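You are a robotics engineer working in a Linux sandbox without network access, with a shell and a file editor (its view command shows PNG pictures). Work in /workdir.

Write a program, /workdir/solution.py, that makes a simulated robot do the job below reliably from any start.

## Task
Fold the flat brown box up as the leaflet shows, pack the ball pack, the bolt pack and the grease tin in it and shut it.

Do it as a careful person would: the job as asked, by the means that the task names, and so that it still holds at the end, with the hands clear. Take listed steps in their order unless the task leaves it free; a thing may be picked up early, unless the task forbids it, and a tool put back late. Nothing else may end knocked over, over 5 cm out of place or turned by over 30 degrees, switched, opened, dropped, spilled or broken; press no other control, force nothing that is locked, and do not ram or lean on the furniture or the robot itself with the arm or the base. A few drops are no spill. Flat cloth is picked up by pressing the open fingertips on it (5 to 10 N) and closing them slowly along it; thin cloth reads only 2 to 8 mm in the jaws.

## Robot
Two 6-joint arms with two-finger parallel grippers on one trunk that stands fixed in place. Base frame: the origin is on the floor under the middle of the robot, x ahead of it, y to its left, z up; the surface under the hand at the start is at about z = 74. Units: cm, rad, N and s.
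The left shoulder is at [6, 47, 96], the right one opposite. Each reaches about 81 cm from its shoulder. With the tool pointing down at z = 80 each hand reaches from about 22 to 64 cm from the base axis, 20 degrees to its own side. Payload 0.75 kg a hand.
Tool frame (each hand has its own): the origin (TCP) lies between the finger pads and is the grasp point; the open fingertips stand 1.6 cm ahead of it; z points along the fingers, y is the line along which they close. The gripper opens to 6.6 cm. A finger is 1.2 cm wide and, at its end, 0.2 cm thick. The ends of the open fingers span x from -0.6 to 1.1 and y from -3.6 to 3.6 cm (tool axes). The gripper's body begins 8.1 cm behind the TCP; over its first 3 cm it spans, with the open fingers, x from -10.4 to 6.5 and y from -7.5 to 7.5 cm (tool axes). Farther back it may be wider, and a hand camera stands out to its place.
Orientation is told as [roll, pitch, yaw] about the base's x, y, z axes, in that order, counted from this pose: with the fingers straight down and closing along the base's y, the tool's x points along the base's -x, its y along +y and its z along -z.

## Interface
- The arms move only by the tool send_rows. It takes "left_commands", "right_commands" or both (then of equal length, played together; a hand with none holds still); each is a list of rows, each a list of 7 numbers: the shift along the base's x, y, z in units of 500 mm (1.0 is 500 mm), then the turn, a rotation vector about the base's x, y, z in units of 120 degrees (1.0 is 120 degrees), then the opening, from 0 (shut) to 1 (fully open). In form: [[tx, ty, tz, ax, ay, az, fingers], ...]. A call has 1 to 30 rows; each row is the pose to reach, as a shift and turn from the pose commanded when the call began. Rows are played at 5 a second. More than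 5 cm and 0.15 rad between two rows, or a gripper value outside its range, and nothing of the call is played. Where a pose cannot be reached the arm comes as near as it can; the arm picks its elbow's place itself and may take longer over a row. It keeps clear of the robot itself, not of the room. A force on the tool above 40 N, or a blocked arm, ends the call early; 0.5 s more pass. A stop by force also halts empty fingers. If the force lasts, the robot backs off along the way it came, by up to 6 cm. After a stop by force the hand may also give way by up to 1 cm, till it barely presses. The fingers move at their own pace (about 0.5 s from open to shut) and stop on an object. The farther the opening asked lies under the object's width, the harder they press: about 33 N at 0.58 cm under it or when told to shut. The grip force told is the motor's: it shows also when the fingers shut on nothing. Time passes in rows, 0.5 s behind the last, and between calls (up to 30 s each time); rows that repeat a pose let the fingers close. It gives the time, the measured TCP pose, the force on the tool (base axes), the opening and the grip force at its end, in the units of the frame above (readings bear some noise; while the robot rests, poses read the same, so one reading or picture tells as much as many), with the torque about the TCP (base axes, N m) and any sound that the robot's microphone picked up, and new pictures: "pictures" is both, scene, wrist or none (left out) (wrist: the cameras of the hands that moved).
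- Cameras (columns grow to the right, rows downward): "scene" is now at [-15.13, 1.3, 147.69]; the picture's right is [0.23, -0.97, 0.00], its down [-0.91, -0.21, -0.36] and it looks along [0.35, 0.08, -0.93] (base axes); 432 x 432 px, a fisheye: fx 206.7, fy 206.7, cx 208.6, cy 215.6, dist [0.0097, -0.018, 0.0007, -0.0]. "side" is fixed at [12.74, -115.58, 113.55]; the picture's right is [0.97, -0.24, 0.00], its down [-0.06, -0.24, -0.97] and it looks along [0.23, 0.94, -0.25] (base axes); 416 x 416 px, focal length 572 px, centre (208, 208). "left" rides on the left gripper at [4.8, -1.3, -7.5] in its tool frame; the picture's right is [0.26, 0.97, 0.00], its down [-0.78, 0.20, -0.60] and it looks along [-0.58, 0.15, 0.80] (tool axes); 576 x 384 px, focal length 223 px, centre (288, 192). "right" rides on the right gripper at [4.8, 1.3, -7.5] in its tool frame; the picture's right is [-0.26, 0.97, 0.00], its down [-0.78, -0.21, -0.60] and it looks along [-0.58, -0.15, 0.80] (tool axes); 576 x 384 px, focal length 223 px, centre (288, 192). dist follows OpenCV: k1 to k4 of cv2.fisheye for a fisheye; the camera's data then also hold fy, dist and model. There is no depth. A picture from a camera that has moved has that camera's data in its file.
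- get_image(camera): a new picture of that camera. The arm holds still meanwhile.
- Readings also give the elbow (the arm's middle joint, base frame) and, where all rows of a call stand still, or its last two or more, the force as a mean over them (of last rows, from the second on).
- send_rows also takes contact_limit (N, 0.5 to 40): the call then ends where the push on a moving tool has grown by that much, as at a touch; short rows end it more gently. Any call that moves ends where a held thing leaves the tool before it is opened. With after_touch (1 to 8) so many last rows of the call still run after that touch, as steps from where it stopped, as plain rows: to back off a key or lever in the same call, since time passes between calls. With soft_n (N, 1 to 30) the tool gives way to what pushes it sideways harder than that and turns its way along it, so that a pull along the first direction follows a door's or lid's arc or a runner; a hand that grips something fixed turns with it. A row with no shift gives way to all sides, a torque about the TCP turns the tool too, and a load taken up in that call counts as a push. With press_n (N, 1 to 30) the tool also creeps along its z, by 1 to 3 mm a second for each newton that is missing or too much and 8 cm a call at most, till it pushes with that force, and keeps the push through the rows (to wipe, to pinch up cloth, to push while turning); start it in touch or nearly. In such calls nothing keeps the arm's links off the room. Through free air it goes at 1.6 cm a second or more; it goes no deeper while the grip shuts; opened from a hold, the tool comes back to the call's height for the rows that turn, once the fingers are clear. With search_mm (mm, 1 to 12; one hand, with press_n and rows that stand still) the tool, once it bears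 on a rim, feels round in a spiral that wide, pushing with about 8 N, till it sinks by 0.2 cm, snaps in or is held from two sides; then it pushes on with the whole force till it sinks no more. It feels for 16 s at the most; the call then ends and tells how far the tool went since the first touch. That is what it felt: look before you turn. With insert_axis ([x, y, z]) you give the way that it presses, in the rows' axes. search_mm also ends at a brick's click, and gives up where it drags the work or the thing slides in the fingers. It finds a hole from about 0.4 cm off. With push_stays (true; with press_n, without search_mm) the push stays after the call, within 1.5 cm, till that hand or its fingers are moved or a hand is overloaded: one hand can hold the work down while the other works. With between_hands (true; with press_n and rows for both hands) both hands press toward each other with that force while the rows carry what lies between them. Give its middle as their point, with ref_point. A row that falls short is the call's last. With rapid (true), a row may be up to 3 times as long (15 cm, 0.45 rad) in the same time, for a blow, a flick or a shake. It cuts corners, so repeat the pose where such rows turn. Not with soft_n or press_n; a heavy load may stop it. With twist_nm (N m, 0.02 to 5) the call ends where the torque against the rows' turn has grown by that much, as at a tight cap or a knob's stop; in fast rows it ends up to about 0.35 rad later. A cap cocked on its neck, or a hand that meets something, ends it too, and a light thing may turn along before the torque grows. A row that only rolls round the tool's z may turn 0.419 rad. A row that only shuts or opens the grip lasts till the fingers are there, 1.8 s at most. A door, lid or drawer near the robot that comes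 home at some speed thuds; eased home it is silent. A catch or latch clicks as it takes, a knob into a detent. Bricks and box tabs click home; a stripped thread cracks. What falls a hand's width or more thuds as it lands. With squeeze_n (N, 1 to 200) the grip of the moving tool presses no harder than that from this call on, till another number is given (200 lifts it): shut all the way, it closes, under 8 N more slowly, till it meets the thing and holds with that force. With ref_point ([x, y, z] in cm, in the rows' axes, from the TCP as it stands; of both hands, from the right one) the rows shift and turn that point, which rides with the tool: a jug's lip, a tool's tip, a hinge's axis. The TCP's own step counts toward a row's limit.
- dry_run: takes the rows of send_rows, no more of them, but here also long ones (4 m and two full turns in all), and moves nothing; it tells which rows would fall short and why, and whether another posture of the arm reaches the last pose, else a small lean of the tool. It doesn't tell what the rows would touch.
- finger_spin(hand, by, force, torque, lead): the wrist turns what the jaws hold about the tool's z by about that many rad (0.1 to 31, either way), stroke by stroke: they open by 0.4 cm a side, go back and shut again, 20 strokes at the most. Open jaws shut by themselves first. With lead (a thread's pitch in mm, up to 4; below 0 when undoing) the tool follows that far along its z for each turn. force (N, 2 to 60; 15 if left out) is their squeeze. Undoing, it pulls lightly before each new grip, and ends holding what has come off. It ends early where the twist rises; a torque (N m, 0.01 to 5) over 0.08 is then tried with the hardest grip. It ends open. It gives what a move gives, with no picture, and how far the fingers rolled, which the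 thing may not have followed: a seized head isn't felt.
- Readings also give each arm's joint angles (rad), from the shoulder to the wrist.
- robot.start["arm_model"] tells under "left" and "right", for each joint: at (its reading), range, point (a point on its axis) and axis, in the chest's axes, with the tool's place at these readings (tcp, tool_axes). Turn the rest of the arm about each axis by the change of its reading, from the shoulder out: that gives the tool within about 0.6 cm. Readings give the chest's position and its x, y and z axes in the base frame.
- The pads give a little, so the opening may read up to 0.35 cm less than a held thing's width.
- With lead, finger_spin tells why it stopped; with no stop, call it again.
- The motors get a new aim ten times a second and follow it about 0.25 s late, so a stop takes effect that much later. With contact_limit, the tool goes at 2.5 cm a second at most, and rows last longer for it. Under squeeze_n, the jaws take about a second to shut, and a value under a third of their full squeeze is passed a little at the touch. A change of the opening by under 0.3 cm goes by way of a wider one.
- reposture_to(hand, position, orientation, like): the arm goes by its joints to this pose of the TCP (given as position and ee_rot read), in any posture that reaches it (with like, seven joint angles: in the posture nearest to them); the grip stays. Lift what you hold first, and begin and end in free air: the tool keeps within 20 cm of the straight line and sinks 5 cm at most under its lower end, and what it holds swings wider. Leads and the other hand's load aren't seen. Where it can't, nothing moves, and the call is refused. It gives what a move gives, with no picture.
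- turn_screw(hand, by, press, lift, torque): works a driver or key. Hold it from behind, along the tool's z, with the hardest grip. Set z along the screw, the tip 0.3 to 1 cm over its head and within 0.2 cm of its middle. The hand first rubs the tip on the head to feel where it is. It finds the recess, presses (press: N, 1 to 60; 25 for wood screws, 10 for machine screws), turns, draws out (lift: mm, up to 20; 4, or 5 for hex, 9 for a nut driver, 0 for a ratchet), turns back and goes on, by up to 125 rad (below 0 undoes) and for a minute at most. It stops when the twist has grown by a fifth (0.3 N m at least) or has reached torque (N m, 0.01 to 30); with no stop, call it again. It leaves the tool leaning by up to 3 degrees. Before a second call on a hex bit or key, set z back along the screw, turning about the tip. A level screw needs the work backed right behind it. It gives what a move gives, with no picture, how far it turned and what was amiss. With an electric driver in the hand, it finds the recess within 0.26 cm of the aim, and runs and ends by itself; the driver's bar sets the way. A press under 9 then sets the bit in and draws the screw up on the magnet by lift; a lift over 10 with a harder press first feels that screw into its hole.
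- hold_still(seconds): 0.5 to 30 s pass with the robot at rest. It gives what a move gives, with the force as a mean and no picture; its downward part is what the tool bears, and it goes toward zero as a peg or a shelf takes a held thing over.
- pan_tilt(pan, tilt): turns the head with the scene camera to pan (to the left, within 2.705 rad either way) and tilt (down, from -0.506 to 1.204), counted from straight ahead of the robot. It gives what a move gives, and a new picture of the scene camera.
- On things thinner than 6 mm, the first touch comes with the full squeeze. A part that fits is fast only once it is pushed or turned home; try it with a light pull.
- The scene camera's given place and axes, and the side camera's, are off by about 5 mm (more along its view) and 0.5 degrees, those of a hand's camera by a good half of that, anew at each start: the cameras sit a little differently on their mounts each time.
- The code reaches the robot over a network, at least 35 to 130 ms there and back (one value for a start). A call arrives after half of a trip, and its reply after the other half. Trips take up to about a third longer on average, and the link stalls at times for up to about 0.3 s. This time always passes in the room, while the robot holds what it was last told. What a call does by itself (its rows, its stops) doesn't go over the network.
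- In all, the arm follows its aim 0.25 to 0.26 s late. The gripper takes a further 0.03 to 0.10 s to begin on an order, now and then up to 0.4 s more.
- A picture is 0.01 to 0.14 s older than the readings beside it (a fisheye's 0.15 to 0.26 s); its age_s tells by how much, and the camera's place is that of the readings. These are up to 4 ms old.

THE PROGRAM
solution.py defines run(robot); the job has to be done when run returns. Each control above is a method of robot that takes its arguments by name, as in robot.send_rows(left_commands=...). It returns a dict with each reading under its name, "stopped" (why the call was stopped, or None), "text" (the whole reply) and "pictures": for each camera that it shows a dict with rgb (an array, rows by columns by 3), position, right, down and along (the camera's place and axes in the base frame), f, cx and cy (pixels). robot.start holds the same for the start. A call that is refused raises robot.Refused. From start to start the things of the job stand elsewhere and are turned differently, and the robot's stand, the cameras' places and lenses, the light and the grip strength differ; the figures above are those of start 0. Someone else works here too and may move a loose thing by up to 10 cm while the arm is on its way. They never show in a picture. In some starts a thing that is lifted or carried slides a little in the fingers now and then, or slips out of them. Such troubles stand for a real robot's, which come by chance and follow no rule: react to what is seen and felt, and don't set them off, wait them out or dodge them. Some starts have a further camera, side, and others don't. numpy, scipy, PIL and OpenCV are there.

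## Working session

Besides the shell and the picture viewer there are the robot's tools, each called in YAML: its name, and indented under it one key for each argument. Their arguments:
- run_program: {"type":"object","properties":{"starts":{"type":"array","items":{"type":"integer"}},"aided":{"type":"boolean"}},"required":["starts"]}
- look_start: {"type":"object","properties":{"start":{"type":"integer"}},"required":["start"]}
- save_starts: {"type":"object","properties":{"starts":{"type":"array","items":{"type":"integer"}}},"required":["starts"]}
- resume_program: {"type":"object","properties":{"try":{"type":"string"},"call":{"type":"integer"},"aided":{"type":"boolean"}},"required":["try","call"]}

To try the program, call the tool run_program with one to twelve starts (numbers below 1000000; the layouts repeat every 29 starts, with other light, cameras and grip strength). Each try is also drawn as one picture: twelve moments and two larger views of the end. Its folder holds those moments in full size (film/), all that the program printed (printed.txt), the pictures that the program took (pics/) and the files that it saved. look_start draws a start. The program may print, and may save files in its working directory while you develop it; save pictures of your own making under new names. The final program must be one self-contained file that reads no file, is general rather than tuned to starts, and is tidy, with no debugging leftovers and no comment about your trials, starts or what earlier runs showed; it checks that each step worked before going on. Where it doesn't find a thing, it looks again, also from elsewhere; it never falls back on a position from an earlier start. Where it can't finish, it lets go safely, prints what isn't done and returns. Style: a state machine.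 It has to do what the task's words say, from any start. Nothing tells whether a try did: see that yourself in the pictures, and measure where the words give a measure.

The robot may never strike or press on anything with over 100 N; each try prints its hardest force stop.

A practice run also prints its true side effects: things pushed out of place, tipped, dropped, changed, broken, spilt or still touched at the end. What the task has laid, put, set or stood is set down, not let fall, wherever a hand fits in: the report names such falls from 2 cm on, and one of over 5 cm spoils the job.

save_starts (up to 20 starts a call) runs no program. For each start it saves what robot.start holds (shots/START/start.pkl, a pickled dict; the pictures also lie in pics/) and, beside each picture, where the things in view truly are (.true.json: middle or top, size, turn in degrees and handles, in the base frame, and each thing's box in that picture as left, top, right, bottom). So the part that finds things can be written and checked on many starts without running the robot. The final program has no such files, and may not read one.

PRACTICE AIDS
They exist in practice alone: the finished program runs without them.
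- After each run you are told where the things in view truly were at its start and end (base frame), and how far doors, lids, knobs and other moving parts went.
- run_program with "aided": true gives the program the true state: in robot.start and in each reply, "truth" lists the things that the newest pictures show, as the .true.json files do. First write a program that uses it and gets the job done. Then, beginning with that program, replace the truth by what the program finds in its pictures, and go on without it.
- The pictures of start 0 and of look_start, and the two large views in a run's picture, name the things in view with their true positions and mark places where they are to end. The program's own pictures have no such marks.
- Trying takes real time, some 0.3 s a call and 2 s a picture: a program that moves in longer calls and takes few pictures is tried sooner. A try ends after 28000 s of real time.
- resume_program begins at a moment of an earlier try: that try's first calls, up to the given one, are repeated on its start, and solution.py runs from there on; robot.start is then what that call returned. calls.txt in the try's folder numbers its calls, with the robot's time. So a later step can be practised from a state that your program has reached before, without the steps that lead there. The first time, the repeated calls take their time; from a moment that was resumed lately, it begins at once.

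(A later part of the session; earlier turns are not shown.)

```bash
cd /workdir && cat src/f_job.py
```

```text
# ---------------------------------------------------------------- the job

TIP_CORNER = 0.52  # from the middle of a fingertip to its corner
TUCK = 4.28  # depth of the wings and the flap
DOUBLE_WALL = 0.92  # the most that the jaws read on the front wall when its tabs stand over their slots
WINGS, ROLLED = ("far wing", "near wing"), ("front wall", "wall top", "inner wall")
ON_FRONT_WALL, ON_FLOOR = (0, 10.5, 25), (0, 2, 15)  # where the left hand presses to slide the card, and its lean
OVER_THINGS, OVER_WALL = 2.8, 7.3  # how high things are carried
SHUT_PLACE = (37.5, -4, 0)  # where both hands reach round the box to shut it
LID_STANDS = [{"back wall": back, "lid": lid, **dict.fromkeys(WINGS, 88 if lid > 40 else 60)}
              for back, lid in ((40, 3), (45, 17), (60, 22), (85, 25), (90, 50), (90, 62), (90, 75), (90, 90))]
LOOKOUTS = ((42, 28, -90), (42, 15, -90), (30, 22, 0), (44, 22, 0), (36, 36, -90), (50, 30, -45), (36, 5, -45))
PINCHES = {  # on the flat blank: where the fingertips go, and how the hand lies
    "flap": (vec(0, FLAP_Y - 2.3, 0), hand_axes(0, -90)),
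    "far wing": (vec(11.3, -25, 0), turn(Z, 8) @ hand_axes(-180, -90)),
    "near wing": (vec(-11.3, -25, 0), turn(Z, -8) @ hand_axes(0, -90)),
}
HOLD = 22  # N with which one hand pins the card while the other folds it


def finger(point, rotation, outward, width=OPEN):
    """Where the middle of the tips must be for the outward finger's lowest corner to lie at this point."""
    across = rotation[:, 1] * np.sign(rotation[:, 1] @ outward)
    return point - across * width / 2 + Z * TIP_CORNER * abs(rotation[2, 0])


def other(hand):
    return HANDS[hand == "left"]


class Hinge:
    """A panel, the place on its crease where a hand works, and how that hand is held."""

    def __init__(self, rig, hand, point, out, width, rotation, jaws=OPEN):
        self.rig, self.hand, self.point, self.out, self.width = rig, hand, vec(*point, 0), out, width
        self.rotation, self.jaws = rotation, jaws

    def with_hand(self, rotation, jaws=OPEN):
        return Hinge(self.rig, self.hand, self.point[:2], self.out, self.width, rotation, jaws)

    def at(self, reach, height, inward=0, down=0):
        """The outer finger, so far out from the crease and so high, pushing inward and down."""
        tip = finger(self.point + reach * self.out + height * Z, self.rotation, self.out, self.jaws)
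        return self.rig.at(tip, self.rotation, self.jaws, -inward * self.out - down * Z)

    def arc(self, degrees, radius, squeeze=0, lift=0, drop=0):
        """The outer finger on the panel at that angle, pushing toward the crease and round it."""
        (reach, height), (cos, sin) = polar(radius, degrees), polar(1, degrees)
        return self.at(reach, height - drop, squeeze * cos + lift * sin, squeeze * sin - lift * cos)

    def angle(self):
        """How far round the crease the outer finger has come."""
        offset = self.rig.tip(self.hand) - finger(self.point + CARD / 2 * Z, self.rotation, self.out, self.jaws)
        return np.degrees(np.arctan2(offset[2], offset @ self.out))


class Job:
    """The actions of the state machine."""

    def __init__(self, robot):
        self.robot, self.rig = robot, Rig(robot)
        self.box, self.arms = self.rig.box, self.rig.arms
        self.items, self.table, self.carried = things_to_pack(), None, None

    # -------------------------------------------------------- finding things

    def hover(self, **goals):
        """Takes the hands as near to these goals in the air as they reach."""
        self.rig.move({hand: [self.arms[hand].within_reach(goal)] for hand, goal in goals.items()}, rest=1, free=True)

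    def park(self):
        """Takes both hands out of the head's view."""
        self.hover(left=Goal((36, 30, 96), hand_axes(-45), OPEN), right=Goal((36, -38, 96), hand_axes(45), OPEN))

    def search(self, turns, stands=({},)):
        """Searches for the box with the head's camera, from one direction after another."""
        self.park()
        for pan, tilt in ((-0.1, 1.0), (-0.4, 0.8), (0.2, 1.2)):
            scene = View("scene", self.robot.pan_tilt(pan=pan, tilt=tilt)["pictures"]["scene"], self.arms)
            if self.box.search(scene, turns, stands):
                return scene
        raise Trouble("the box doesn't show")

    def survey(self):
        """Finds the flat box and the table's edges, and learns how the hands' cameras sit."""
        rig, scene, unknown = self.rig, self.search(np.arange(-180, 180, 4)), set(HANDS)
        for n, (left, right) in enumerate((((-2, 17, 16), (0, -16, 16)), ((-3, 11, 8), (5, -12, 8)))):
            self.hover(left=rig.at(left, hand_axes(-90 * n, 10 + 15 * n)),
                       right=rig.at(right, hand_axes(-90 * n, -15 * n)))
            for hand in HANDS:
                view = rig.view(hand)
                if hand in unknown and self.box.find_mount(view):
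                    unknown.remove(hand)
                require(self.box.update(view) >= 0, "the box isn't where it was")
        self.table = Table(self.box.camera(scene)[0])

    def find_again(self):
        """Finds the half-folded box after a trouble, and sees how its lid stands."""
        raised = self.box.angle("back wall") > 20
        self.search(np.arange(-60, 61, 4), LID_STANDS if raised else [{}])
        self.hover(left=Goal(self.box.origin + (-2, 17, 20 if raised else 15), hand_axes(0, 20), OPEN),
                   right=Goal(self.box.origin + (0, -18, 24 if raised else 15), hand_axes(0, -20), OPEN))
        self.rig.look(*HANDS)

    def let_go(self):
        """Puts back what is being carried, and draws both hands out and up."""
        if self.carried and self.arms["left"].width > 2.5:
            with suppress(Trouble):
                self.carry(self.carried, self.carried.centre, self.arms["left"].present().rotation)
        self.carried = None
        for hand, arm in self.arms.items():
            start, width = arm.present(), min(arm.width + 2, OPEN)
            drawn = start.tip - 3 * start.rotation[:, 2] + Z
            raised = vec(*drawn[:2], max(drawn[2], TABLE + 9))
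            clear = vec(drawn[0] - 2, drawn[1] + 4 * arm.side, max(drawn[2], TABLE + 16))
            opening = [(start.tip, start.width)] * 2 + [(start.tip, width)] * 3
            for path in (opening, [(drawn, width), (raised, width)], [(clear, width)]):
                with suppress(Trouble):
                    self.rig.move({hand: [Goal(tip, start.rotation, jaws) for tip, jaws in path]},
                                  rest=1, free=len(path) == 1, squeeze_n=200)

    def find_items(self, items):
        """Looks over the table from one place after another till all of them have shown."""
        missing = list(items)
        for x, y, yaw in LOOKOUTS:
            self.hover(left=Goal((x, y, TABLE + 21), hand_axes(yaw, 15 * (y < 10)), 0))
            camera = self.box.camera(self.rig.view("left"))[0]
            missing = [item for item in missing if not item.find(camera)]
            if not missing:
                return
        raise Trouble(f"the {missing[0].name} doesn't show")

    # -------------------------------------------------------- moving the things to pack

    def grip_for(self, item):
        """The left hand's yaw and lean for a thing, and whether it then grips the long way."""
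        options = []
        turns = dict.fromkeys(range(-90, 1, 15), 0) if item.round else {0: 0, 90: 30, 20: 28, -20: 28}
        for (askew, awkward), lean in product(turns.items(), range(0, 45, 5)):
            yaw = askew if item.round else (item.yaw + askew + 125) % 180 - 125
            stretched = self.arms["left"].overreach(item.centre, item_axes(yaw, lean))
            options.append((20 * stretched + lean + awkward + abs(yaw + 90) / 50, yaw, lean, askew == 90))
        return min(options)[1:]

    def pick(self, item):
        """Grips a thing where it shows from close above. Returns the hand's lean, and if it grips the long way."""
        rig, arm = self.rig, self.arms["left"]
        for _ in range(5):
            aimed, lay, (yaw, lean, lengthwise) = item.centre, item.yaw, self.grip_for(item)
            rotation = item_axes(yaw, lean)
            rig.move({"left": [Goal(aimed + height * Z, rotation, OPEN) for height in (9, 4.5)]}, rest=1, free=True)
            if not item.find(self.box.camera(rig.view("left"))[0], aimed):
                self.find_items([item])
                continue
            twist = 0 if item.round else (item.yaw - lay + 90) % 180 - 90
            if np.linalg.norm(item.centre - aimed) > 1 or abs(twist) > 12:
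                continue
            rotation = item_axes(yaw + twist, lean)
            descent = [Goal(item.centre + height * Z, rotation, OPEN) for height in (2.8, GRIP_HEIGHT)]
            rig.move({"left": descent}, step=0.6, rest=1)
            if arm.true_tip()[0][2] < TABLE + 1.4:
                rig.grip("left", 0)
                if abs(arm.width - item.size[int(not lengthwise)] + 0.15) < 0.5:
                    self.carried = item
                    return lean, lengthwise
                rig.grip("left", OPEN)
            rig.rise("left", 5)
        raise Trouble(f"the {item.name} couldn't be gripped")

    def carry(self, item, place, rotation):
        """Takes what the left hand grips to that place, no higher than need be, and sets it down."""
        rig, arm = self.rig, self.arms["left"]
        start, end, held = arm.present(), Goal(place + GRIP_HEIGHT * Z, rotation, 0), arm.width
        count = int(np.linalg.norm(end.tip - start.tip) / 1.8)
        path = [start.toward(end, part) for part in np.linspace(0, 1, count + 2)]
        for goal in path:
            beside_box = (np.abs((goal.tip - self.box.origin) @ self.box.axes)[:2] - (SIDE_X, END_Y)).max()
            goal.tip[2] = TABLE + GRIP_HEIGHT + np.clip(OVER_WALL + 5 - beside_box, OVER_THINGS, OVER_WALL)
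        item.fell = True
        over_place = Goal(end.tip + OVER_THINGS * Z, rotation, 0)
        rig.move({"left": path + [path[-1], over_place]}, step=2.6, rest=1, free=True, laden=True)
        rig.grip("left", 0)
        require(abs(arm.width - held) < 1, f"the {item.name} slipped")
        descent = [Goal(end.tip + above * Z, rotation, 0, -down * Z) for above, down in ((1, 0), (0, 0), (0, 3))]
        rig.move({"left": descent}, step=0.5, rest=1)
        rig.grip("left", min(held + 1.4, OPEN))
        rig.rise("left", path[-1].tip[2] - end.tip[2] + 2.5)
        item.centre, item.fell, self.carried = place, False, None

    def set_aside(self, item):
        """Moves a thing to the nearest bare spot that is clear of the card and easy to reach."""
        spots = self.table.bare_spots(item.centre)
        require(len(spots), "the table has no bare spot")
        lean, lengthwise = self.pick(item)
        gaps = np.min([np.linalg.norm(spots - near.centre, axis=1) for near in self.items if near is not item], 0)
        stretched = self.arms["left"].overreach(spots + 2 * X, TOOL_DOWN)
        faults = np.maximum([3 * (self.table.aside - spots[:, 1]), 8.5 - gaps, stretched], 0).sum(0)
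        best = (np.linalg.norm(spots - item.centre, axis=1) + 20 * faults).argmin()
        self.carry(item, spots[best], item_axes(0 if lengthwise else -90, lean))
        item.yaw = 90.0

    def make_room(self):
        """Moves those of the things to pack that lie where the card will slide."""
        for _ in range(4):
            self.find_items(self.items)
            swept = self.work_place(-1, SIDE_X + WALL) + 19, self.table.aside - 1.5
            in_way = [item for item in self.items if (item.centre[:2] < swept).all()]
            if not in_way:
                return
            for item in sorted(in_way, key=lambda item: -item.centre[1]):
                self.set_aside(item)
        raise Trouble("the things to pack are still in the way")

    def lies_within(self, item, x=SIDE_X - 1, y=END_Y - 1):
        """Whether a thing lies that close to the middle of the box's floor."""
        return (np.abs((item.centre - self.box.origin) @ self.box.axes) < (x, y, 1)).all()

    def pack(self, item):
        """Puts a thing in its berth. One that fell into the box is set down anew if the hand fits round it."""
        for _ in range(4):
            self.find_items([item])
            yaw, lean, lengthwise = self.grip_for(item)
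            if self.lies_within(item):
                if not (item.fell and self.lies_within(item, 3.7, 4.5) and abs(yaw + 90) < 25):
                    return
                item.fell = False
            elif lengthwise or lean > 15:
                self.set_aside(item)
                continue
            self.rig.look("left", "scene")
            lean, lengthwise = self.pick(item)
            place = item.centre if lengthwise or lean > 20 else self.box.origin + self.box.axes @ item.berth
            self.carry(item, place, self.box.axes @ item_axes(-90 * (not lengthwise), lean))
            if item.find(self.box.camera(self.rig.view("left"))[0], place, CARD) and self.lies_within(item):
                return
        raise Trouble(f"the {item.name} isn't in the box")

    # -------------------------------------------------------- holding and sliding the card

    def work_place(self, s, edge):
        """The box's x for work on an edge so far from its middle, on the far (s = 1) or the near side (s = -1).

        The near edge then lies well on the table or well over its rim, and the far one is clear of the leaflet.
        """
        x = edge + (25.75 if self.table.near > 27.5 else max(25.75, self.table.near + 2.1))
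        return min(x, self.table.leaflet - (edge + 3 if s > 0 else 10.4))

    def bearing(self, hand, down, sideways=(0, 0, 0)):
        """The hand stays where it is and pushes so."""
        goal = self.arms[hand].present()
        return Goal(goal.tip, goal.rotation, goal.width, self.box.axes @ sideways - down * Z)

    def pin(self, spots, force):
        """Pins the card to the table with both open fingertips of each hand; a spot is x, y and the hand's lean."""
        def over(x, y, lean, height, part):
            touching = CARD + TIP_CORNER * abs(np.sin(np.radians(lean)))
            return self.rig.at((x, y, touching + height), hand_axes(-90, lean), OPEN, -part * force * Z)

        def paths(*stages):
            return {hand: [over(*spot, *stage) for stage in stages] for hand, spot in spots.items()}

        self.rig.move(paths((8.5, 0), (1.5, 0)), rest=1, free=True)
        self.rig.look(*spots)
        self.rig.move(paths((0.7, 0), (0, 0), (0, 0.4), (0, 1)), step=0.8)

    def slide(self, left, x, y, yaw=0):
        """Slides the card under the hands till it lies at that place; the left presses at that spot if it can."""
        rig, box = self.rig, self.box
        for slack in (1.4, 1, 1, 1.4, 2, 2):
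            offset, twist = vec(x, y, TABLE) - box.origin, yaw - np.degrees(box.x[2])
            if (np.abs([*offset[:2], twist]) < slack * vec(0.7, 1.3, 3)).all():
< truncated lines 272-461 >
...     away = [rig.at(tip, hand_axes(-90, -15)) for tip in ((0, -3.3, 7.5), (0, -14, 10))]
        rig.move({"right": [self.bearing("right", 0), *away]}, free=True)
        rig.move({"left": [spanning(130, 3.3, 6, 1.8), spanning(135, 2.5, 3, 3.15)]}, step=0.6, rest=1)

    def lock_tabs(self):
        """Pinches the inner wall upright, wipes it down till its tabs enter their slots, and presses them home."""
        rig, arm = self.rig, self.arms["left"]

        def astride(inner, outer, height=1.15, width=None, down=0):
            width = outer - inner if width is None else width
            return rig.at((0, (inner + outer) / 2, height), hand_axes(0), width, -down * Z)

        def on_top(height, down=0):
            return rig.at((0, 7.75, height), hand_axes(-90), 0, -down * Z)

        rig.move({"left": [astride(5.3, 8.45, 2.3), astride(5.5, 8.4, 1.6), astride(5.6, 8.4)]}, step=0.8, rest=1)
        for _ in range(6):
            closing = [astride(8.35 - part * arm.width, 8.35) for part in (0.75, 0.55)]
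            rig.move({"left": closing + [astride(7.3, 8.3, width=0)]}, rest=3)
            if not DOUBLE_WALL < arm.width < 2.8:
                break
            rig.move({"left": [astride(7.5 - arm.width, 8.45)]}, rest=3, free=True)
        if arm.width <= DOUBLE_WALL:
            forces = 0, 0, 0, 4, 8, 12, 16, 16, 16, 16, 8, 0
            rig.move({"left": [astride(7.3, 8.3, 0.95 - down / 40, 0, down) for down in forces]}, squeeze_n=7)
        for crease in ROLLED:
            self.box.expect(crease, 89.5, 5)
        self.pin({"right": (0, -16, -10)}, 12)
        rig.grip("left", OPEN, squeeze_n=200)
        rig.rise("left", 9)
        if not rig.clicks:
            self.confirm("left", "front wall", 89.5, dict.fromkeys(ROLLED, 89.5))
        rig.move({"left": [on_top(8.5), on_top(6.5)]}, rest=1, free=True)
        rig.move({"left": [on_top(5.6, down) for down in (0, 5, 10, 15, 20, 20, 20, 10, 0)]}, step=0.5)
        rig.rise(*HANDS, 7)
        require(rig.clicks, "the tabs didn't click home")
        for crease in (*ROLLED, "far side", "near side", "far front ear", "near front ear"):
            self.box.expect(crease, 89.5, 1)
        rig.look("left", "scene", moved=True)

    def pinching(self, panel, stand, width=0, back=0, pull=0):
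        """The right hand's jaws astride the flap or a wing as it would stand, or drawn so far back from it."""
        (point, axes), (rotations, shifts), k = PINCHES[panel], self.box.poses(stand), NAMES.index(panel)
        tip = rotations[k] @ (point - back * axes[:, 2]) + shifts[k]
        return Goal(tip, rotations[k] @ axes, width, -pull * rotations[NAMES.index("lid")] @ Y)

    def pinch(self, panel, stand, *backs):
        """Comes up to the flap or a wing from so far back, and shuts the right hand's jaws on it."""
        if backs:
            self.rig.move({"right": [self.pinching(panel, stand, 4.5, back) for back in backs]}, rest=1, free=True)
        self.rig.move({"right": [self.pinching(panel, stand, 4)]}, step=1.2, rest=1)
        self.rig.grip("right", 0)
        require(self.arms["right"].width > 0.1, f"the {panel} wasn't caught")

    def unpinch(self, panel, stand):
        """Lets go of the flap or a wing, and takes the right hand to where it sees the lid."""
        self.rig.grip("right", 3)
        leaving = [self.pinching(panel, stand, 3, 6), self.rig.at((0, -22, 26), hand_axes(-90, -25))]
        self.rig.move({"right": leaving}, rest=1, free=True)

    def raise_lid(self):
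        """Pries up the flap's edge to pinch it, and draws lid and back wall up against the ears, keeping them taut."""
        rig, box = self.rig, self.box
        if box.angle("back wall") < 8:
            self.slide(ON_FLOOR, min(37.5, self.table.leaflet - 14.2), 6)
            hinge = Hinge(rig, "right", (3.5, FLAP_Y), -Y, TUCK, hand_axes(0, -17))
            rig.move({"right": [hinge.at(TUCK + 5, 9)]})
            self.pin({"left": (-0.8, -20, 38)}, HOLD)
            self.lift_edge("flap", hinge)
            box.expect("flap", 48, 3)
            self.pinch("flap", {})
            rig.rise("left", 9)
        else:
            self.pinch("flap", {"flap": max(48 - box.angle("back wall") - box.angle("lid"), box.angle("flap"))}, 9, 4)
        self.pin({"left": ON_FLOOR}, 16)
        start, bent = box.angle("back wall"), box.angle("lid")

        def lifting(back, pull):
            stand = {"back wall": back, "lid": bent * (1 - pull / 7), "flap": max(48 - back, -20)}
            return self.pinching("flap", stand, pull=pull)

        rising = [lifting(back, min(2 * k, 7)) for k, back in enumerate(np.linspace(start, 92, 24))]
        rig.move({"right": rising}, step=1.2, rest=1)
        rig.wait(6)
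        require(self.arms["right"].width > 0.1, "the flap slipped")
        bent = 0
        rig.move({"right": [lifting(back, (back - 42) / 8) for back in range(82, 41, -8)]}, step=2)
        self.unpinch("flap", {"back wall": 42, "lid": 0, "flap": 6})
        box.expect("flap", 5, 8)
        self.confirm("right", "back wall", 39, {"lid": 2})

    def fold_wing(self, s):
        """Pinches a wing of the raised lid and turns it well past square; s is 1 for the far, -1 for the near one."""
        rig, box, wing = self.rig, self.box, END_NAMES[s] + " wing"
        if not self.arms["left"].goal.push.any():
            self.pin({"left": ON_FLOOR}, 16)
        start = max(box.angle(wing), 15)
        self.pinch(wing, {wing: start}, 7, 3.5)
        rig.move({"right": [self.pinching(wing, {wing: fold}) for fold in np.linspace(start, 118, 12)]}, rest=1)
        box.expect(wing, 35, 20)
        rig.wait(7)
        require(self.arms["right"].width > 0.1, f"the {wing} slipped")
        rig.move({"right": [self.pinching(wing, {wing: fold}) for fold in range(110, 69, -10)]})
        self.unpinch(wing, {wing: 70})
        self.confirm("right", wing, 68)

    def fold_flap(self):
        """Pinches the flap and turns it far over. The box is free meanwhile, and follows to where the wrist bends least."""
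        rig, box = self.rig, self.box
        rig.rise("left", 10)
        self.hover(left=rig.at((0, 22, 16), hand_axes(-90, 15)))
        self.pinch("flap", {}, 8, 4)
        place, back, flap = box.x[Tracker.PLACE].copy(), box.angle("back wall"), box.angle("flap")

        def folding(first, last, count):
            for *box.x[Tracker.PLACE], lowered, fold in np.linspace(first, last, count):
                yield self.pinching("flap", {"back wall": lowered, "flap": fold})

        over, rest = (place[0], -5, 0, 27 - box.angle("lid"), 140), (37.5, 5, 0, back, 83)
        rig.move({"right": list(folding((*place, back, flap), over, 14))}, rest=1)
        box.expect("flap", 45, 20)
        rig.wait(8)
        require(self.arms["right"].width > 0.1, "the flap slipped")
        rig.move({"right": list(folding(over, rest, 8))}, step=2, rest=1)
        self.unpinch("flap", {"flap": 83})
        box.expect("flap", 83, 7)
        rig.look("right", "scene", moved=True)
        self.confirm("right", "flap", 83)

    # -------------------------------------------------------- shutting

    def on_lid(self, back, lid, along, lean, across=0, away=0, down=0):
        """The right hand's open fingertips on the outside of the lid, so far along it."""
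        point = self.box.point("lid", vec(across, LID_Y - along, -CARD - away), {"back wall": back, "lid": lid})
        return self.rig.at(point, hand_axes(-90, lean), OPEN, -down * Z)

    def bracing(self, gap=0.0, height=2.5):
        """The left hand's open fingertips before the front wall."""
        return self.rig.at((0, END_Y + 0.6 + gap, height), hand_axes(-90, 35))

    def see_lid(self, back, lid, **others):
        """Measures the back wall's and the lid's angles, given what is expected of each and its spread."""
        for crease, (degrees, spread) in {"back wall": back, "lid": lid, **others}.items():
            self.box.expect(crease, degrees, spread)
        self.rig.look(*HANDS, moved=True)
        return self.box.angle("back wall"), self.box.angle("lid")

    def place_box(self):
        """Takes the open box by its front wall to where it is shut."""
        rig = self.rig

        def astride(height, width):
            return rig.at((0, 7.8, height), hand_axes(0, 3, -lean), width)

        for lean in (0, 12, 24, 36):
            if self.arms["left"].overreach(astride(3.3, 4).tip, astride(3.3, 4).rotation) < 0.5:
                break
        rig.move({"left": [astride(12, 4), astride(7.5, 4)]}, rest=1, free=True)
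        rig.look("left")
        rig.move({"left": [astride(3.3, 4)]}, step=1.2, rest=1)
        rig.grip("left", 0)
        require(self.arms["left"].width > 0.5, "the front wall wasn't caught")
        self.box.x[Tracker.PLACE] = SHUT_PLACE
        rig.move({"left": [astride(3.3, 0)]}, step=1.5, rest=1)
        rig.grip("left", 4)
        rig.move({"left": [astride(8.5, 4)]}, step=2)

    def tip_lid(self):
        """Pushes the lid forward till it leans over the box, while the left hand keeps the box from sliding."""
        rig, box = self.rig, self.box
        if box.angle("back wall") < 70:
            self.place_box()
        rig.move({"left": [self.bracing(3, 9), self.bracing(2)]}, rest=1, free=True)
        back, lid = self.see_lid((box.angle("back wall"), 4), (box.angle("lid"), 4))
        stages = (40, 2, 13.3), (55, 7, 13.3), (70, 11, 13), (80, 13, 12), (88, 16, 11), (90, 31, 10)
        stages = [stage for stage in stages if stage[0] + stage[1] > back + lid] or [(back, lid, 10)]
        behind = [self.on_lid(back, lid, stages[0][2] + beyond, lean, 7.5, away)
                  for beyond, lean, away in ((9.5, -50, 1), (6, -58, 4), (0, -58, 3))]
        rig.move({"left": [self.bracing()], "right": behind}, rest=1, free=True)
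        rig.move({"right": [self.on_lid(*stage, -58, 7.5) for stage in stages]}, step=1.5, rest=10, free=True)
        box.expect("back wall", 90, 2)
        box.expect("lid", stages[-1][1] - 2, 3)

    def tuck_wings(self):
        """Both hands pinch the wings in and take the lid down by them till they are inside the side walls."""
        rig, box = self.rig, self.box

        def on_wing(s, lid, fold, depth):
            wing = END_NAMES[s] + " wing"
            return box.point(wing, vec(s * (LID_X + depth), LID_Y - 10, -CARD / 2), {"lid": lid, wing: fold})

        def spanning(lid, fold, push=0):
            drop = polar(3.1, fold)[1] + 0.35 + min(push, 4) / 7
            tilt = turn(vec(0, *polar(1, 90 - lid)), np.degrees(np.arcsin(drop / OPEN)))
            return rig.at(on_wing(1, lid, fold, 3.1) - OPEN / 2 * tilt @ X, tilt @ hand_axes(-90, -60), OPEN, -push * X)

        def poking(lid, fold, push=0, away=0):
            tip = on_wing(-1, lid, fold, 3.4) + vec(-0.43 - 0.6 * away, 0, away)
            return rig.at(tip, hand_axes(0, 10, -34), 0, push * X)

        def pinch(*stages):
            """Returns how much farther apart the hands end than they should."""
            rig.move({"right": [spanning(*stage) for stage in stages],
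                      "left": [poking(*stage) for stage in stages]}, step=0.5, rest=1)
            return sum(-arm.side * (arm.true_tip()[0] - arm.goal.tip) @ box.axes[:, 0] for arm in self.arms.values())

        around = [self.bracing(3, 9), rig.at((-12, 14, 16), hand_axes(-45, 8, -3), 0)]
        rig.move({"left": around + [poking(box.angle("lid"), 40, 0, away) for away in (4, 1.5)]}, rest=1, free=True)
        start = self.see_lid((90, 2), (box.angle("lid"), 4))[1]
        lid = min(start, 30)
        gap = pinch((start, 40), (start, 56), (start, 70, 2), (lid, 85, 3), (lid, 108, 4))
        require(gap < 0.45, "the wings don't fold in")
        gap = pinch(*[(lid, 108, 4) for lid in (34, 40, 50, 60)])
        rig.move({"right": [spanning(59, 85), self.on_lid(90, 56, 9.5, -52, 7.5, 0.5)],
                  "left": [poking(59, 85), poking(56, 60, 0, 2)]}, step=1, rest=1, free=True)
        self.see_lid((89, 2), (54, 5), **dict.fromkeys(WINGS, (88, 2)))
        views = [rig.view("right")]
        rig.move({"left": [poking(56, 60, 0, 6)] + around[::-1] + [self.bracing(2), self.bracing()]}, rest=1, free=True)
        views += [rig.view("left"), rig.view("scene")]
        hidden = all(box.favours({wing: 88}, {wing: 45}, *views) > 0.35 for wing in WINGS)
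        require(gap < 1.1 and hidden, "the wings aren't inside the side walls")

    def tuck_flap(self):
        """Takes the lid down to the front wall, and on while the left hand holds its flap in."""
        rig, box = self.rig, self.box

        def on_flap(lid, fold, depth, push=0, away=0):
            point = box.point("flap", vec(0, FLAP_Y - depth, -CARD / 2), {"back wall": 90, "lid": lid, "flap": fold})
            return rig.at(point + vec(0, 0.35 + away, 0.3 * away), hand_axes(-90, 50), OPEN, -push * Y)

        start = box.angle("lid")
        require(start > 42, "the lid has sprung back", back_to="tip the lid over")
        over_lid = [self.on_lid(90, start, 10, -45, 5, 1), self.on_lid(90, start, 11.5, -38, 0, 1)]
        rig.move({"right": over_lid}, step=2, rest=1, free=True)
        stages = (start, 0), (max(start, 60), 2), (67, 3)
        rig.move({"right": [self.on_lid(90, lid, 11.5, -35, down=down) for lid, down in stages]}, step=0.8, rest=1)
        before_flap = [self.bracing(2.5, 4), on_flap(66, 80, 3, 0, 2.5), on_flap(66, 80, 3, 0, 1)]
        rig.move({"left": before_flap}, step=2.5, rest=1, free=True)
        lid = self.see_lid((90, 1), (66, 3))[1]
        rig.move({"left": [on_flap(lid, 85, 3), on_flap(lid, 106, 3, 2)]}, step=0.5, rest=1)
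        stages = (73, 2.8), (80, 1.9)
        rig.move({"left": [on_flap(lid, 106, depth, 2) for lid, depth in stages],
                  "right": [self.on_lid(90, lid, 11.5, -35, down=4) for lid, _ in stages]}, step=0.5, rest=2)
        require(rig.tip("right")[2] < WALL + 3.2, "the flap doesn't go inside the front wall")
        box.expect("lid", 82, 3)
        leaving = [on_flap(80, 90, 1.5, 0, 3), self.bracing(2.5), self.bracing(0.1)]
        rig.move({"left": leaving}, step=1.5, rest=1, free=True)

    def press_shut(self):
        """Presses the lid home, holds it for its creases to settle, and lifts the hands off."""
        rig, stages = self.rig, ((85, 4), (90, 5), (91, 6))
        rig.move({"right": [self.on_lid(90, lid, 11.5, -30, down=down) for lid, down in stages]}, step=0.6, rest=1)
        rig.wait(10)
        rig.move({"right": [self.on_lid(90, 90, 11.5, -30, away=away) for away in (0, 1.5, 9)],
                  "left": [self.bracing(0.1), self.bracing(2), self.bracing(4, 11)]}, rest=1, free=True)
        self.see_lid((89, 3), (89, 4), flap=(88, 2))

    def check_shut(self):
        self.park()
        self.rig.wait(5)
        scene = self.rig.view("scene")
        self.box.loosen(0.3, 1)
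        self.box.update(scene)
        require(self.box.favours({"lid": 91}, {"lid": 74}, scene) > 0.55, "the lid doesn't stay shut")
```

```bash
cd /workdir && cat src/g_run.py && cat dev/e33.py && cat dev/full.py && cat dev/mk.py
```

```text
# ---------------------------------------------------------------- the state machine

TRIES = 4


def states_of(job):
    """The states in their order, each with its action and the state to go back to when it fails."""
    actions = {
        "find the box": job.survey,
        "clear the way": job.make_room,
        "fold up the far side": partial(job.raise_side, 1),
        "fold up the near side": partial(job.raise_side, -1),
        "fold in the back ears": job.fold_back_ears,
        "clear the way again": job.make_room,
        "fold in the front ears": job.fold_front_ears,
        "fold up the front wall": job.raise_front,
        "roll the front wall over the ears": job.roll_over,
        "lock its tabs": job.lock_tabs,
        "raise the lid": job.raise_lid,
        "fold the near wing": partial(job.fold_wing, -1),
        "fold the far wing": partial(job.fold_wing, 1),
        "fold the flap": job.fold_flap,
        **{f"pack the {item.name}": partial(job.pack, item) for item in job.items},
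        "tip the lid over": job.tip_lid,
        "tuck in the wings": job.tuck_wings,
        "tuck in the flap": job.tuck_flap,
        "press the lid shut": job.press_shut,
        "take the hands away and see that it stays shut": job.check_shut,
    }
    back_to = {"lock its tabs": "roll the front wall over the ears", "tuck in the wings": "tip the lid over",
               **dict.fromkeys(list(actions)[-2:], "tuck in the flap")}
    return {state: (action, back_to.get(state, state)) for state, action in actions.items()}


def run(robot):
    job = Job(robot)
    states, failures = states_of(job), Counter()
    order = [*states, "done"]
    state, lost = order[0], False
    while state != "done":
        action, fallback = states[state]
        try:
            if lost and state != order[0]:
                job.find_again()
            action()
            state, lost = order[order.index(state) + 1], False
        except (Trouble, robot.Refused) as trouble:
            print(f"Trouble in '{state}': {trouble}")
            failures[state] += 1
            with suppress(robot.Refused):
                job.let_go()
            if failures[state] == TRIES:
                print("Not done:", ", ".join(order[order.index(state):-1]))
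                return
            state, lost = getattr(trouble, "back_to", None) or fallback, True
    print("The box is folded, packed and shut.")
BEGIN='raise the lid'; UNTIL='pack the ball pack'; VERBOSE=2
FILM=('raise the lid','fold the near wing','fold the far wing','fold the flap')
pass
import sys,glob,pickle,base64
# mk.py exp.py [run call]   builds the dev solution.py ;  mk.py final  builds the real one
src=''.join(open(f).read() for f in sorted(glob.glob('/workdir/src/*.py')))
if sys.argv[1]=='final':
    open('/workdir/solution.py','w').write(src); sys.exit()
blob=None
if len(sys.argv)>2:
    d=glob.glob(f'/workdir/runs/{sys.argv[2]}*')[0]; f=open(d+'/states.pkl','rb'); have=[]
    try:
        while True:
            s=pickle.load(f); have.append(s['n'])
            if s['n']==int(sys.argv[3]): blob=base64.b64encode(pickle.dumps(s)).decode()
    except EOFError: pass
    assert blob, have
    print('resume',d.replace('/workdir/',''),sys.argv[3])
out=src+'\n'+open('/workdir/dev/harness.py').read()+f'\nSAVED={blob!r}\n'+open(sys.argv[1]).read()
compile(out,'solution.py','exec')
open('/workdir/solution.py','w').write(out)
```

```bash
cd /workdir && sed -n 268,465p src/f_job.py
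```

```text
        rig, box = self.rig, self.box
        for slack in (1.4, 1, 1, 1.4, 2, 2):
            offset, twist = vec(x, y, TABLE) - box.origin, yaw - np.degrees(box.x[2])
            if (np.abs([*offset[:2], twist]) < slack * vec(0.7, 1.3, 3)).all():
                return
            pressing = rig.at((*left[:2], 0), hand_axes(-90, left[2]))
            alone = self.arms["left"].overreach(pressing.tip, pressing.rotation) > 0.5
            spots = {"right": (0, -6, -10)} if alone else {"left": left, "right": (0, -20, -10)}
            self.pin(spots, 8)
            origin, paths = box.origin, {}
            for hand in spots:
                start, turns = self.arms[hand].present(), [turn(Z, k / 4 * twist) for k in range(5)]
                tips = [origin + k / 4 * offset + rotation @ (start.tip - origin) for k, rotation in enumerate(turns)]
                drag = start.push + 2.5 * unit(tips[-1] - tips[0])
                paths[hand] = [Goal(tip, rotation @ start.rotation, OPEN, drag) for tip, rotation in zip(tips, turns)]
            rig.move(paths, step=1.2, rest=1)
            box.x[Tracker.PLACE] = x, y, np.radians(yaw - alone * twist / 2)  # under one hand it may not turn along
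            rig.rise(*spots, 8)
            rig.look(*HANDS, "scene", moved=True)
        raise Trouble("the box doesn't slide into place")

    # -------------------------------------------------------- folding

    def pry(self, hinge, squeeze, drop):
        """Presses a fingertip on the table against a panel's edge and lifts. Returns how far it ends off its arc."""
        rig, hand, holder, edge = self.rig, hinge.hand, other(hinge.hand), hinge.width
        rig.move({hand: [hinge.at(edge + 0.8, 3), hinge.at(edge + 0.6, 1.2)]}, step=1.5, rest=1, free=True)
        rig.look(hand)
        landing = [hinge.at(edge + 0.55, height, 0, down) for height, down in ((0.3, 0), (0, 2), (0, 5))]
        pressing = [hinge.at(edge + gap, 0, inward, down)
                    for gap, inward, down in ((0.5, 4, 4), (0, 5, 4), (0, squeeze, 5), (0, squeeze + 1, 3))]
        plain, braced = self.bearing(holder, HOLD), self.bearing(holder, HOLD, 0.5 * squeeze * hinge.out)
        rig.move({hand: landing + pressing, holder: [plain] * 5 + [braced]}, step=0.6)
        lifting = [hinge.arc(degrees, edge, squeeze, min(degrees / 2, 2 + degrees / 8), drop * min(degrees / 14, 1))
                   for degrees in range(0, 35, 2)]
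        rig.move({hand: lifting})
        arm = self.arms[hand]
        return np.linalg.norm(arm.true_tip()[0] - arm.goal.tip)

    def lift_edge(self, crease, hinge):
        """Pries a flat panel up a little, lets it settle, then gets the fingertip under it and lifts it halfway."""
        rig, hand, edge, holder, ajar = self.rig, hinge.hand, hinge.width, other(hinge.hand), False
        for firmly in (13, 14.5, 16, 16, 14.5, 16, 16):
            standing = self.box.angle(crease) > 24
            miss = self.pry(hinge, *((8, 0.6) if ajar or standing else (firmly, 0)))
            held = standing or miss < 1.15
            if not held and miss < 2.7:
                held = self.box.favours({crease: 42}, {crease: 2}, rig.view(hand)) > 0.45
            if standing or held and ajar:
                onward = [hinge.arc(degrees, edge, squeeze, 4, 0.7) for degrees, squeeze in ((43, 5), (58, 2))]
                rig.move({hand: onward, holder: [self.bearing(holder, HOLD)]}, step=0.6)
                return
            away = [hinge.arc(33, edge, 4, 2), hinge.at(edge + 0.8, 3.5)]
            rig.move({hand: away, holder: [self.bearing(holder, HOLD)]}, step=0.8)
            if ajar := held:
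                self.box.expect(crease, 9, 4)
            else:
                rig.move({hand: [hinge.at(edge + 1.5, 9)]}, rest=1, free=True)
                self.gauge(hand, {crease: 48})
        raise Trouble(f"the {crease} can't be pried up")

    def press_over(self, hinge, peak, leave):
        """Pushes a lifted panel on to the peak angle, holds it there to take its set, and eases it back."""
        rig, hand, holder, radius = self.rig, hinge.hand, other(hinge.hand), hinge.width - 1.2
        angles, force, short = np.linspace(75, peak, 6), peak / 22, []
        pushing = [hinge.arc(degrees, radius, 0, degrees / 22, -CARD) for degrees in angles]
        rig.move({hand: pushing, holder: [self.bearing(holder, HOLD)]}, step=1.2, rest=1)
        while sum(degrees < 2.5 for degrees in short) < 7 and len(short) < 16:
            short.append(peak - hinge.angle())
            force = np.clip(force + np.clip(0.45 * short[-1], -3, 4), 0, 22)
            rig.move({hand: [hinge.arc(peak, radius, 0, force, -CARD)]}, rest=4)
        easing = [hinge.arc(degrees, radius, drop=-CARD) for degrees in angles[-2::-1]]
        rig.move({hand: easing + leave}, step=1.5, rest=1, free=True)

    def gauge(self, hand, folded):
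        """Measures in a hand's picture how far some creases have come on their way to these angles."""
        view = self.rig.view(hand)
        best, *others = [{crease: part * degrees for crease, degrees in folded.items()} for part in (0.1, 0.4, 0.7, 1)]
        for stand in others:
            if self.box.favours(stand, best, view) > 0.5:
                best = stand
        for crease, degrees in best.items():
            self.box.expect(crease, degrees, 7)
        self.box.loosen(0.3, 1)
        self.box.update(view)

    def confirm(self, hand, crease, degrees, others=()):
        """Checks in a hand's picture that a crease stays at about that angle."""
        self.gauge(hand, {crease: degrees, **dict(others)})
        require(self.box.angle(crease) > degrees - 10, f"the {crease} isn't up")

    def raise_side(self, s):
        """Folds a side wall so far over that it springs back to square; s is 1 for the far, -1 for the near one."""
        side, x = END_NAMES[s] + " side", self.work_place(s, SIDE_X + WALL)
        wing_room = self.table.leaflet - 1.2 - (x + LID_X + TUCK)
        self.slide(ON_FRONT_WALL, x, -5.5, 3 * min(wing_room, 0))
        hinge = Hinge(self.rig, "right", (s * SIDE_X, -5.5), s * X, WALL, hand_axes(-90, -16 - 4 * s, 7 * s))
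        self.rig.move({"right": [self.rig.at((4 * s, -14, 9), hinge.rotation), hinge.at(WALL + 0.8, 8)]})
        self.pin({"left": (-2.5 * s, 0.2, 33)}, HOLD)
        self.lift_edge(side, hinge)
        self.press_over(hinge, 152, [hinge.at(2, 4), hinge.at(4, 9)])
        self.confirm("right", side, 89, {f"{END_NAMES[s]} {end} ear": -20 for end in ("front", "back")})
        self.rig.rise("left", 8)

    def fold_ear(self, hand, s):
        """Pinches an ear from above and turns it well past square about its crease."""
        rig, end = self.rig, self.arms[hand].side
        side, ear = END_NAMES[s] + " side", END_NAMES[s] + (" front ear" if end > 0 else " back ear")

        def on_ear(wall, fold, width, height=3.4):
            tilt, swing = turn(Y, s * (90 - wall)), turn(Z, s * end * fold)
            return rig.at(vec(s * SIDE_X, end * SIDE_Y, CARD / 2) + tilt @ swing @ vec(0, end * 3.6, height),
                          tilt @ swing @ hand_axes(-90 * s * end), width)

        if self.box.angle(ear) > 75:
            return
        rig.move({hand: [on_ear(self.box.angle(side), -8, 5.5, height) for height in (9, 6.5)]}, rest=1, free=True)
        rig.look(hand)
        wall, fold = self.box.angle(side), max(self.box.angle(ear), -8)
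        rig.move({hand: [on_ear(wall, fold, 5.5)]}, step=1.2, rest=1, free=True)
        rig.grip(hand, 0)
        require(self.arms[hand].width > 0.1, f"the {ear} wasn't caught")
        rig.move({hand: [on_ear(wall + part * (87 - wall), fold + part * (145 - fold), 0)
                         for part in np.linspace(0.1, 1, 10)]}, rest=1)
        self.box.expect(ear, 40, 20)
        rig.wait(7)
        require(self.arms[hand].width > 0.1, f"the {ear} slipped")
        rig.move({hand: [on_ear(87 + part * (wall - 87), 145 - 60 * part, 0) for part in np.linspace(0.2, 1, 5)]})
        rig.grip(hand, 2.5)
        rig.move({hand: [on_ear(wall, 85, 2.5, 9)]}, rest=1, free=True)
        self.box.expect(ear, 84, 5)

    def fold_back_ears(self):
        self.pin({"left": (0, 16, 25)}, 12)
        for s in (-1, 1):
            self.fold_ear("right", s)
        self.rig.rise("left", 8)
        self.rig.move({"right": [self.rig.at((0, -20, 10), hand_axes(-90, -10))]})

    def fold_front_ears(self):
        self.slide(ON_FRONT_WALL, min(37.5, self.table.leaflet - 14.2), self.table.aside - INNER_END - 7)
        self.pin({"right": (0, -16, -10)}, 12)
        for s in (1, -1):
            self.fold_ear("left", s)
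        self.rig.look("left")
        self.rig.rise("right", 9)

    def raise_front(self):
        """Pries up the inner wall, which opens a way under the front wall, and stands that against the ears."""
        rig = self.rig
        inner = Hinge(rig, "left", (0, 13.8), Y, INNER_END - 13.8, hand_axes(0, 10))
        front = Hinge(rig, "left", (0, END_Y), Y, WALL, hand_axes(0, 25))
        rig.move({"left": [rig.at((0, 14, 10), inner.rotation), inner.at(inner.width + 0.8, 8)]})
        self.pin({"right": (0, -3.3, -15)}, HOLD)
        self.lift_edge("wall top", inner)
        under = [front.at(7, 2), front.at(5.3, 0.6, 2), front.arc(14, 4.5, 1, 3, 0.3)]
        rig.move({"left": under + [front.arc(degrees, 4.3, 0, 4) for degrees in (30, 45, 60, 75, 86)]}, step=1, rest=1)
        rig.wait(8)
        rig.move({"left": [front.arc(65, 4.3), front.at(5.5, 3.5), front.at(5.5, 11)]}, step=1.5, rest=1, free=True)
        self.confirm("left", "front wall", 50, {"wall top": 6, "inner wall": 15})

    def roll_over(self):
        """One finger turns the inner wall over the ears while the other backs the front wall.

        It presses close to the creases at first, or the inner one would take the bend that the outer one needs.
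        """
        rig, box = self.rig, self.box

        def upper(front, over, along=1.25):
            inner = min(over / 2, 42)
            folds = {"front wall": front, "wall top": over - inner, "inner wall": inner}
            return box.point("inner wall", vec(0, INNER_Y + along, -CARD / 2), folds)

        def leaning(front, over, width, back=0, above=0):
            rotation = hand_axes(0, 52)
            return rig.at(upper(front, over) + vec(0, back, above) + width / 2 * rotation[:, 1], rotation, width)

        def spanning(over, height, force, along=1.25):
            high, (cos, sin) = upper(89, over, along), polar(1, over)
            low = box.point("front wall", vec(0, END_Y + height, -CARD / 2), {"front wall": 89})
            lean = np.degrees(np.arctan2(high[2] - low[2], low[1] - high[1]))
            push = -force * vec(0, max(cos, 0) + 0.1, sin)
            return rig.at((high + low) / 2, hand_axes(0, lean), np.linalg.norm(high - low), push)

        if not self.arms["right"].goal.push.any():
            self.pin({"right": (0, -3.3, -15)}, HOLD)
        bent, width = (24, 3) if box.angle("wall top") + box.angle("inner wall") < 45 else (49, 4)
        rig.move({"left": [leaning(51, bent, width, 4, 5), leaning(51, bent, width, 2)]}, step=2, rest=1, free=True)
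        raising = [leaning(front, bent + more, width) for front, more in ((62, 2), (76, 6), (88, 12))]
        rig.move({"left": raising + [spanning(bent + 36, 4.3, 9), spanning(85, 4.2, 11)]}, step=0.8, rest=1)
        for crease in ROLLED:
            box.expect(crease, 58, 10)
        rig.move({"left": [spanning(110, 3.9, 12), spanning(130, 3.6, 13)]}, step=0.3, rest=8)
        away = [rig.at(tip, hand_axes(-90, -15)) for tip in ((0, -3.3, 7.5), (0, -14, 10))]
        rig.move({"right": [self.bearing("right", 0), *away]}, free=True)
        rig.move({"left": [spanning(130, 3.3, 6, 1.8), spanning(135, 2.5, 3, 3.15)]}, step=0.6, rest=1)

    def lock_tabs(self):
```

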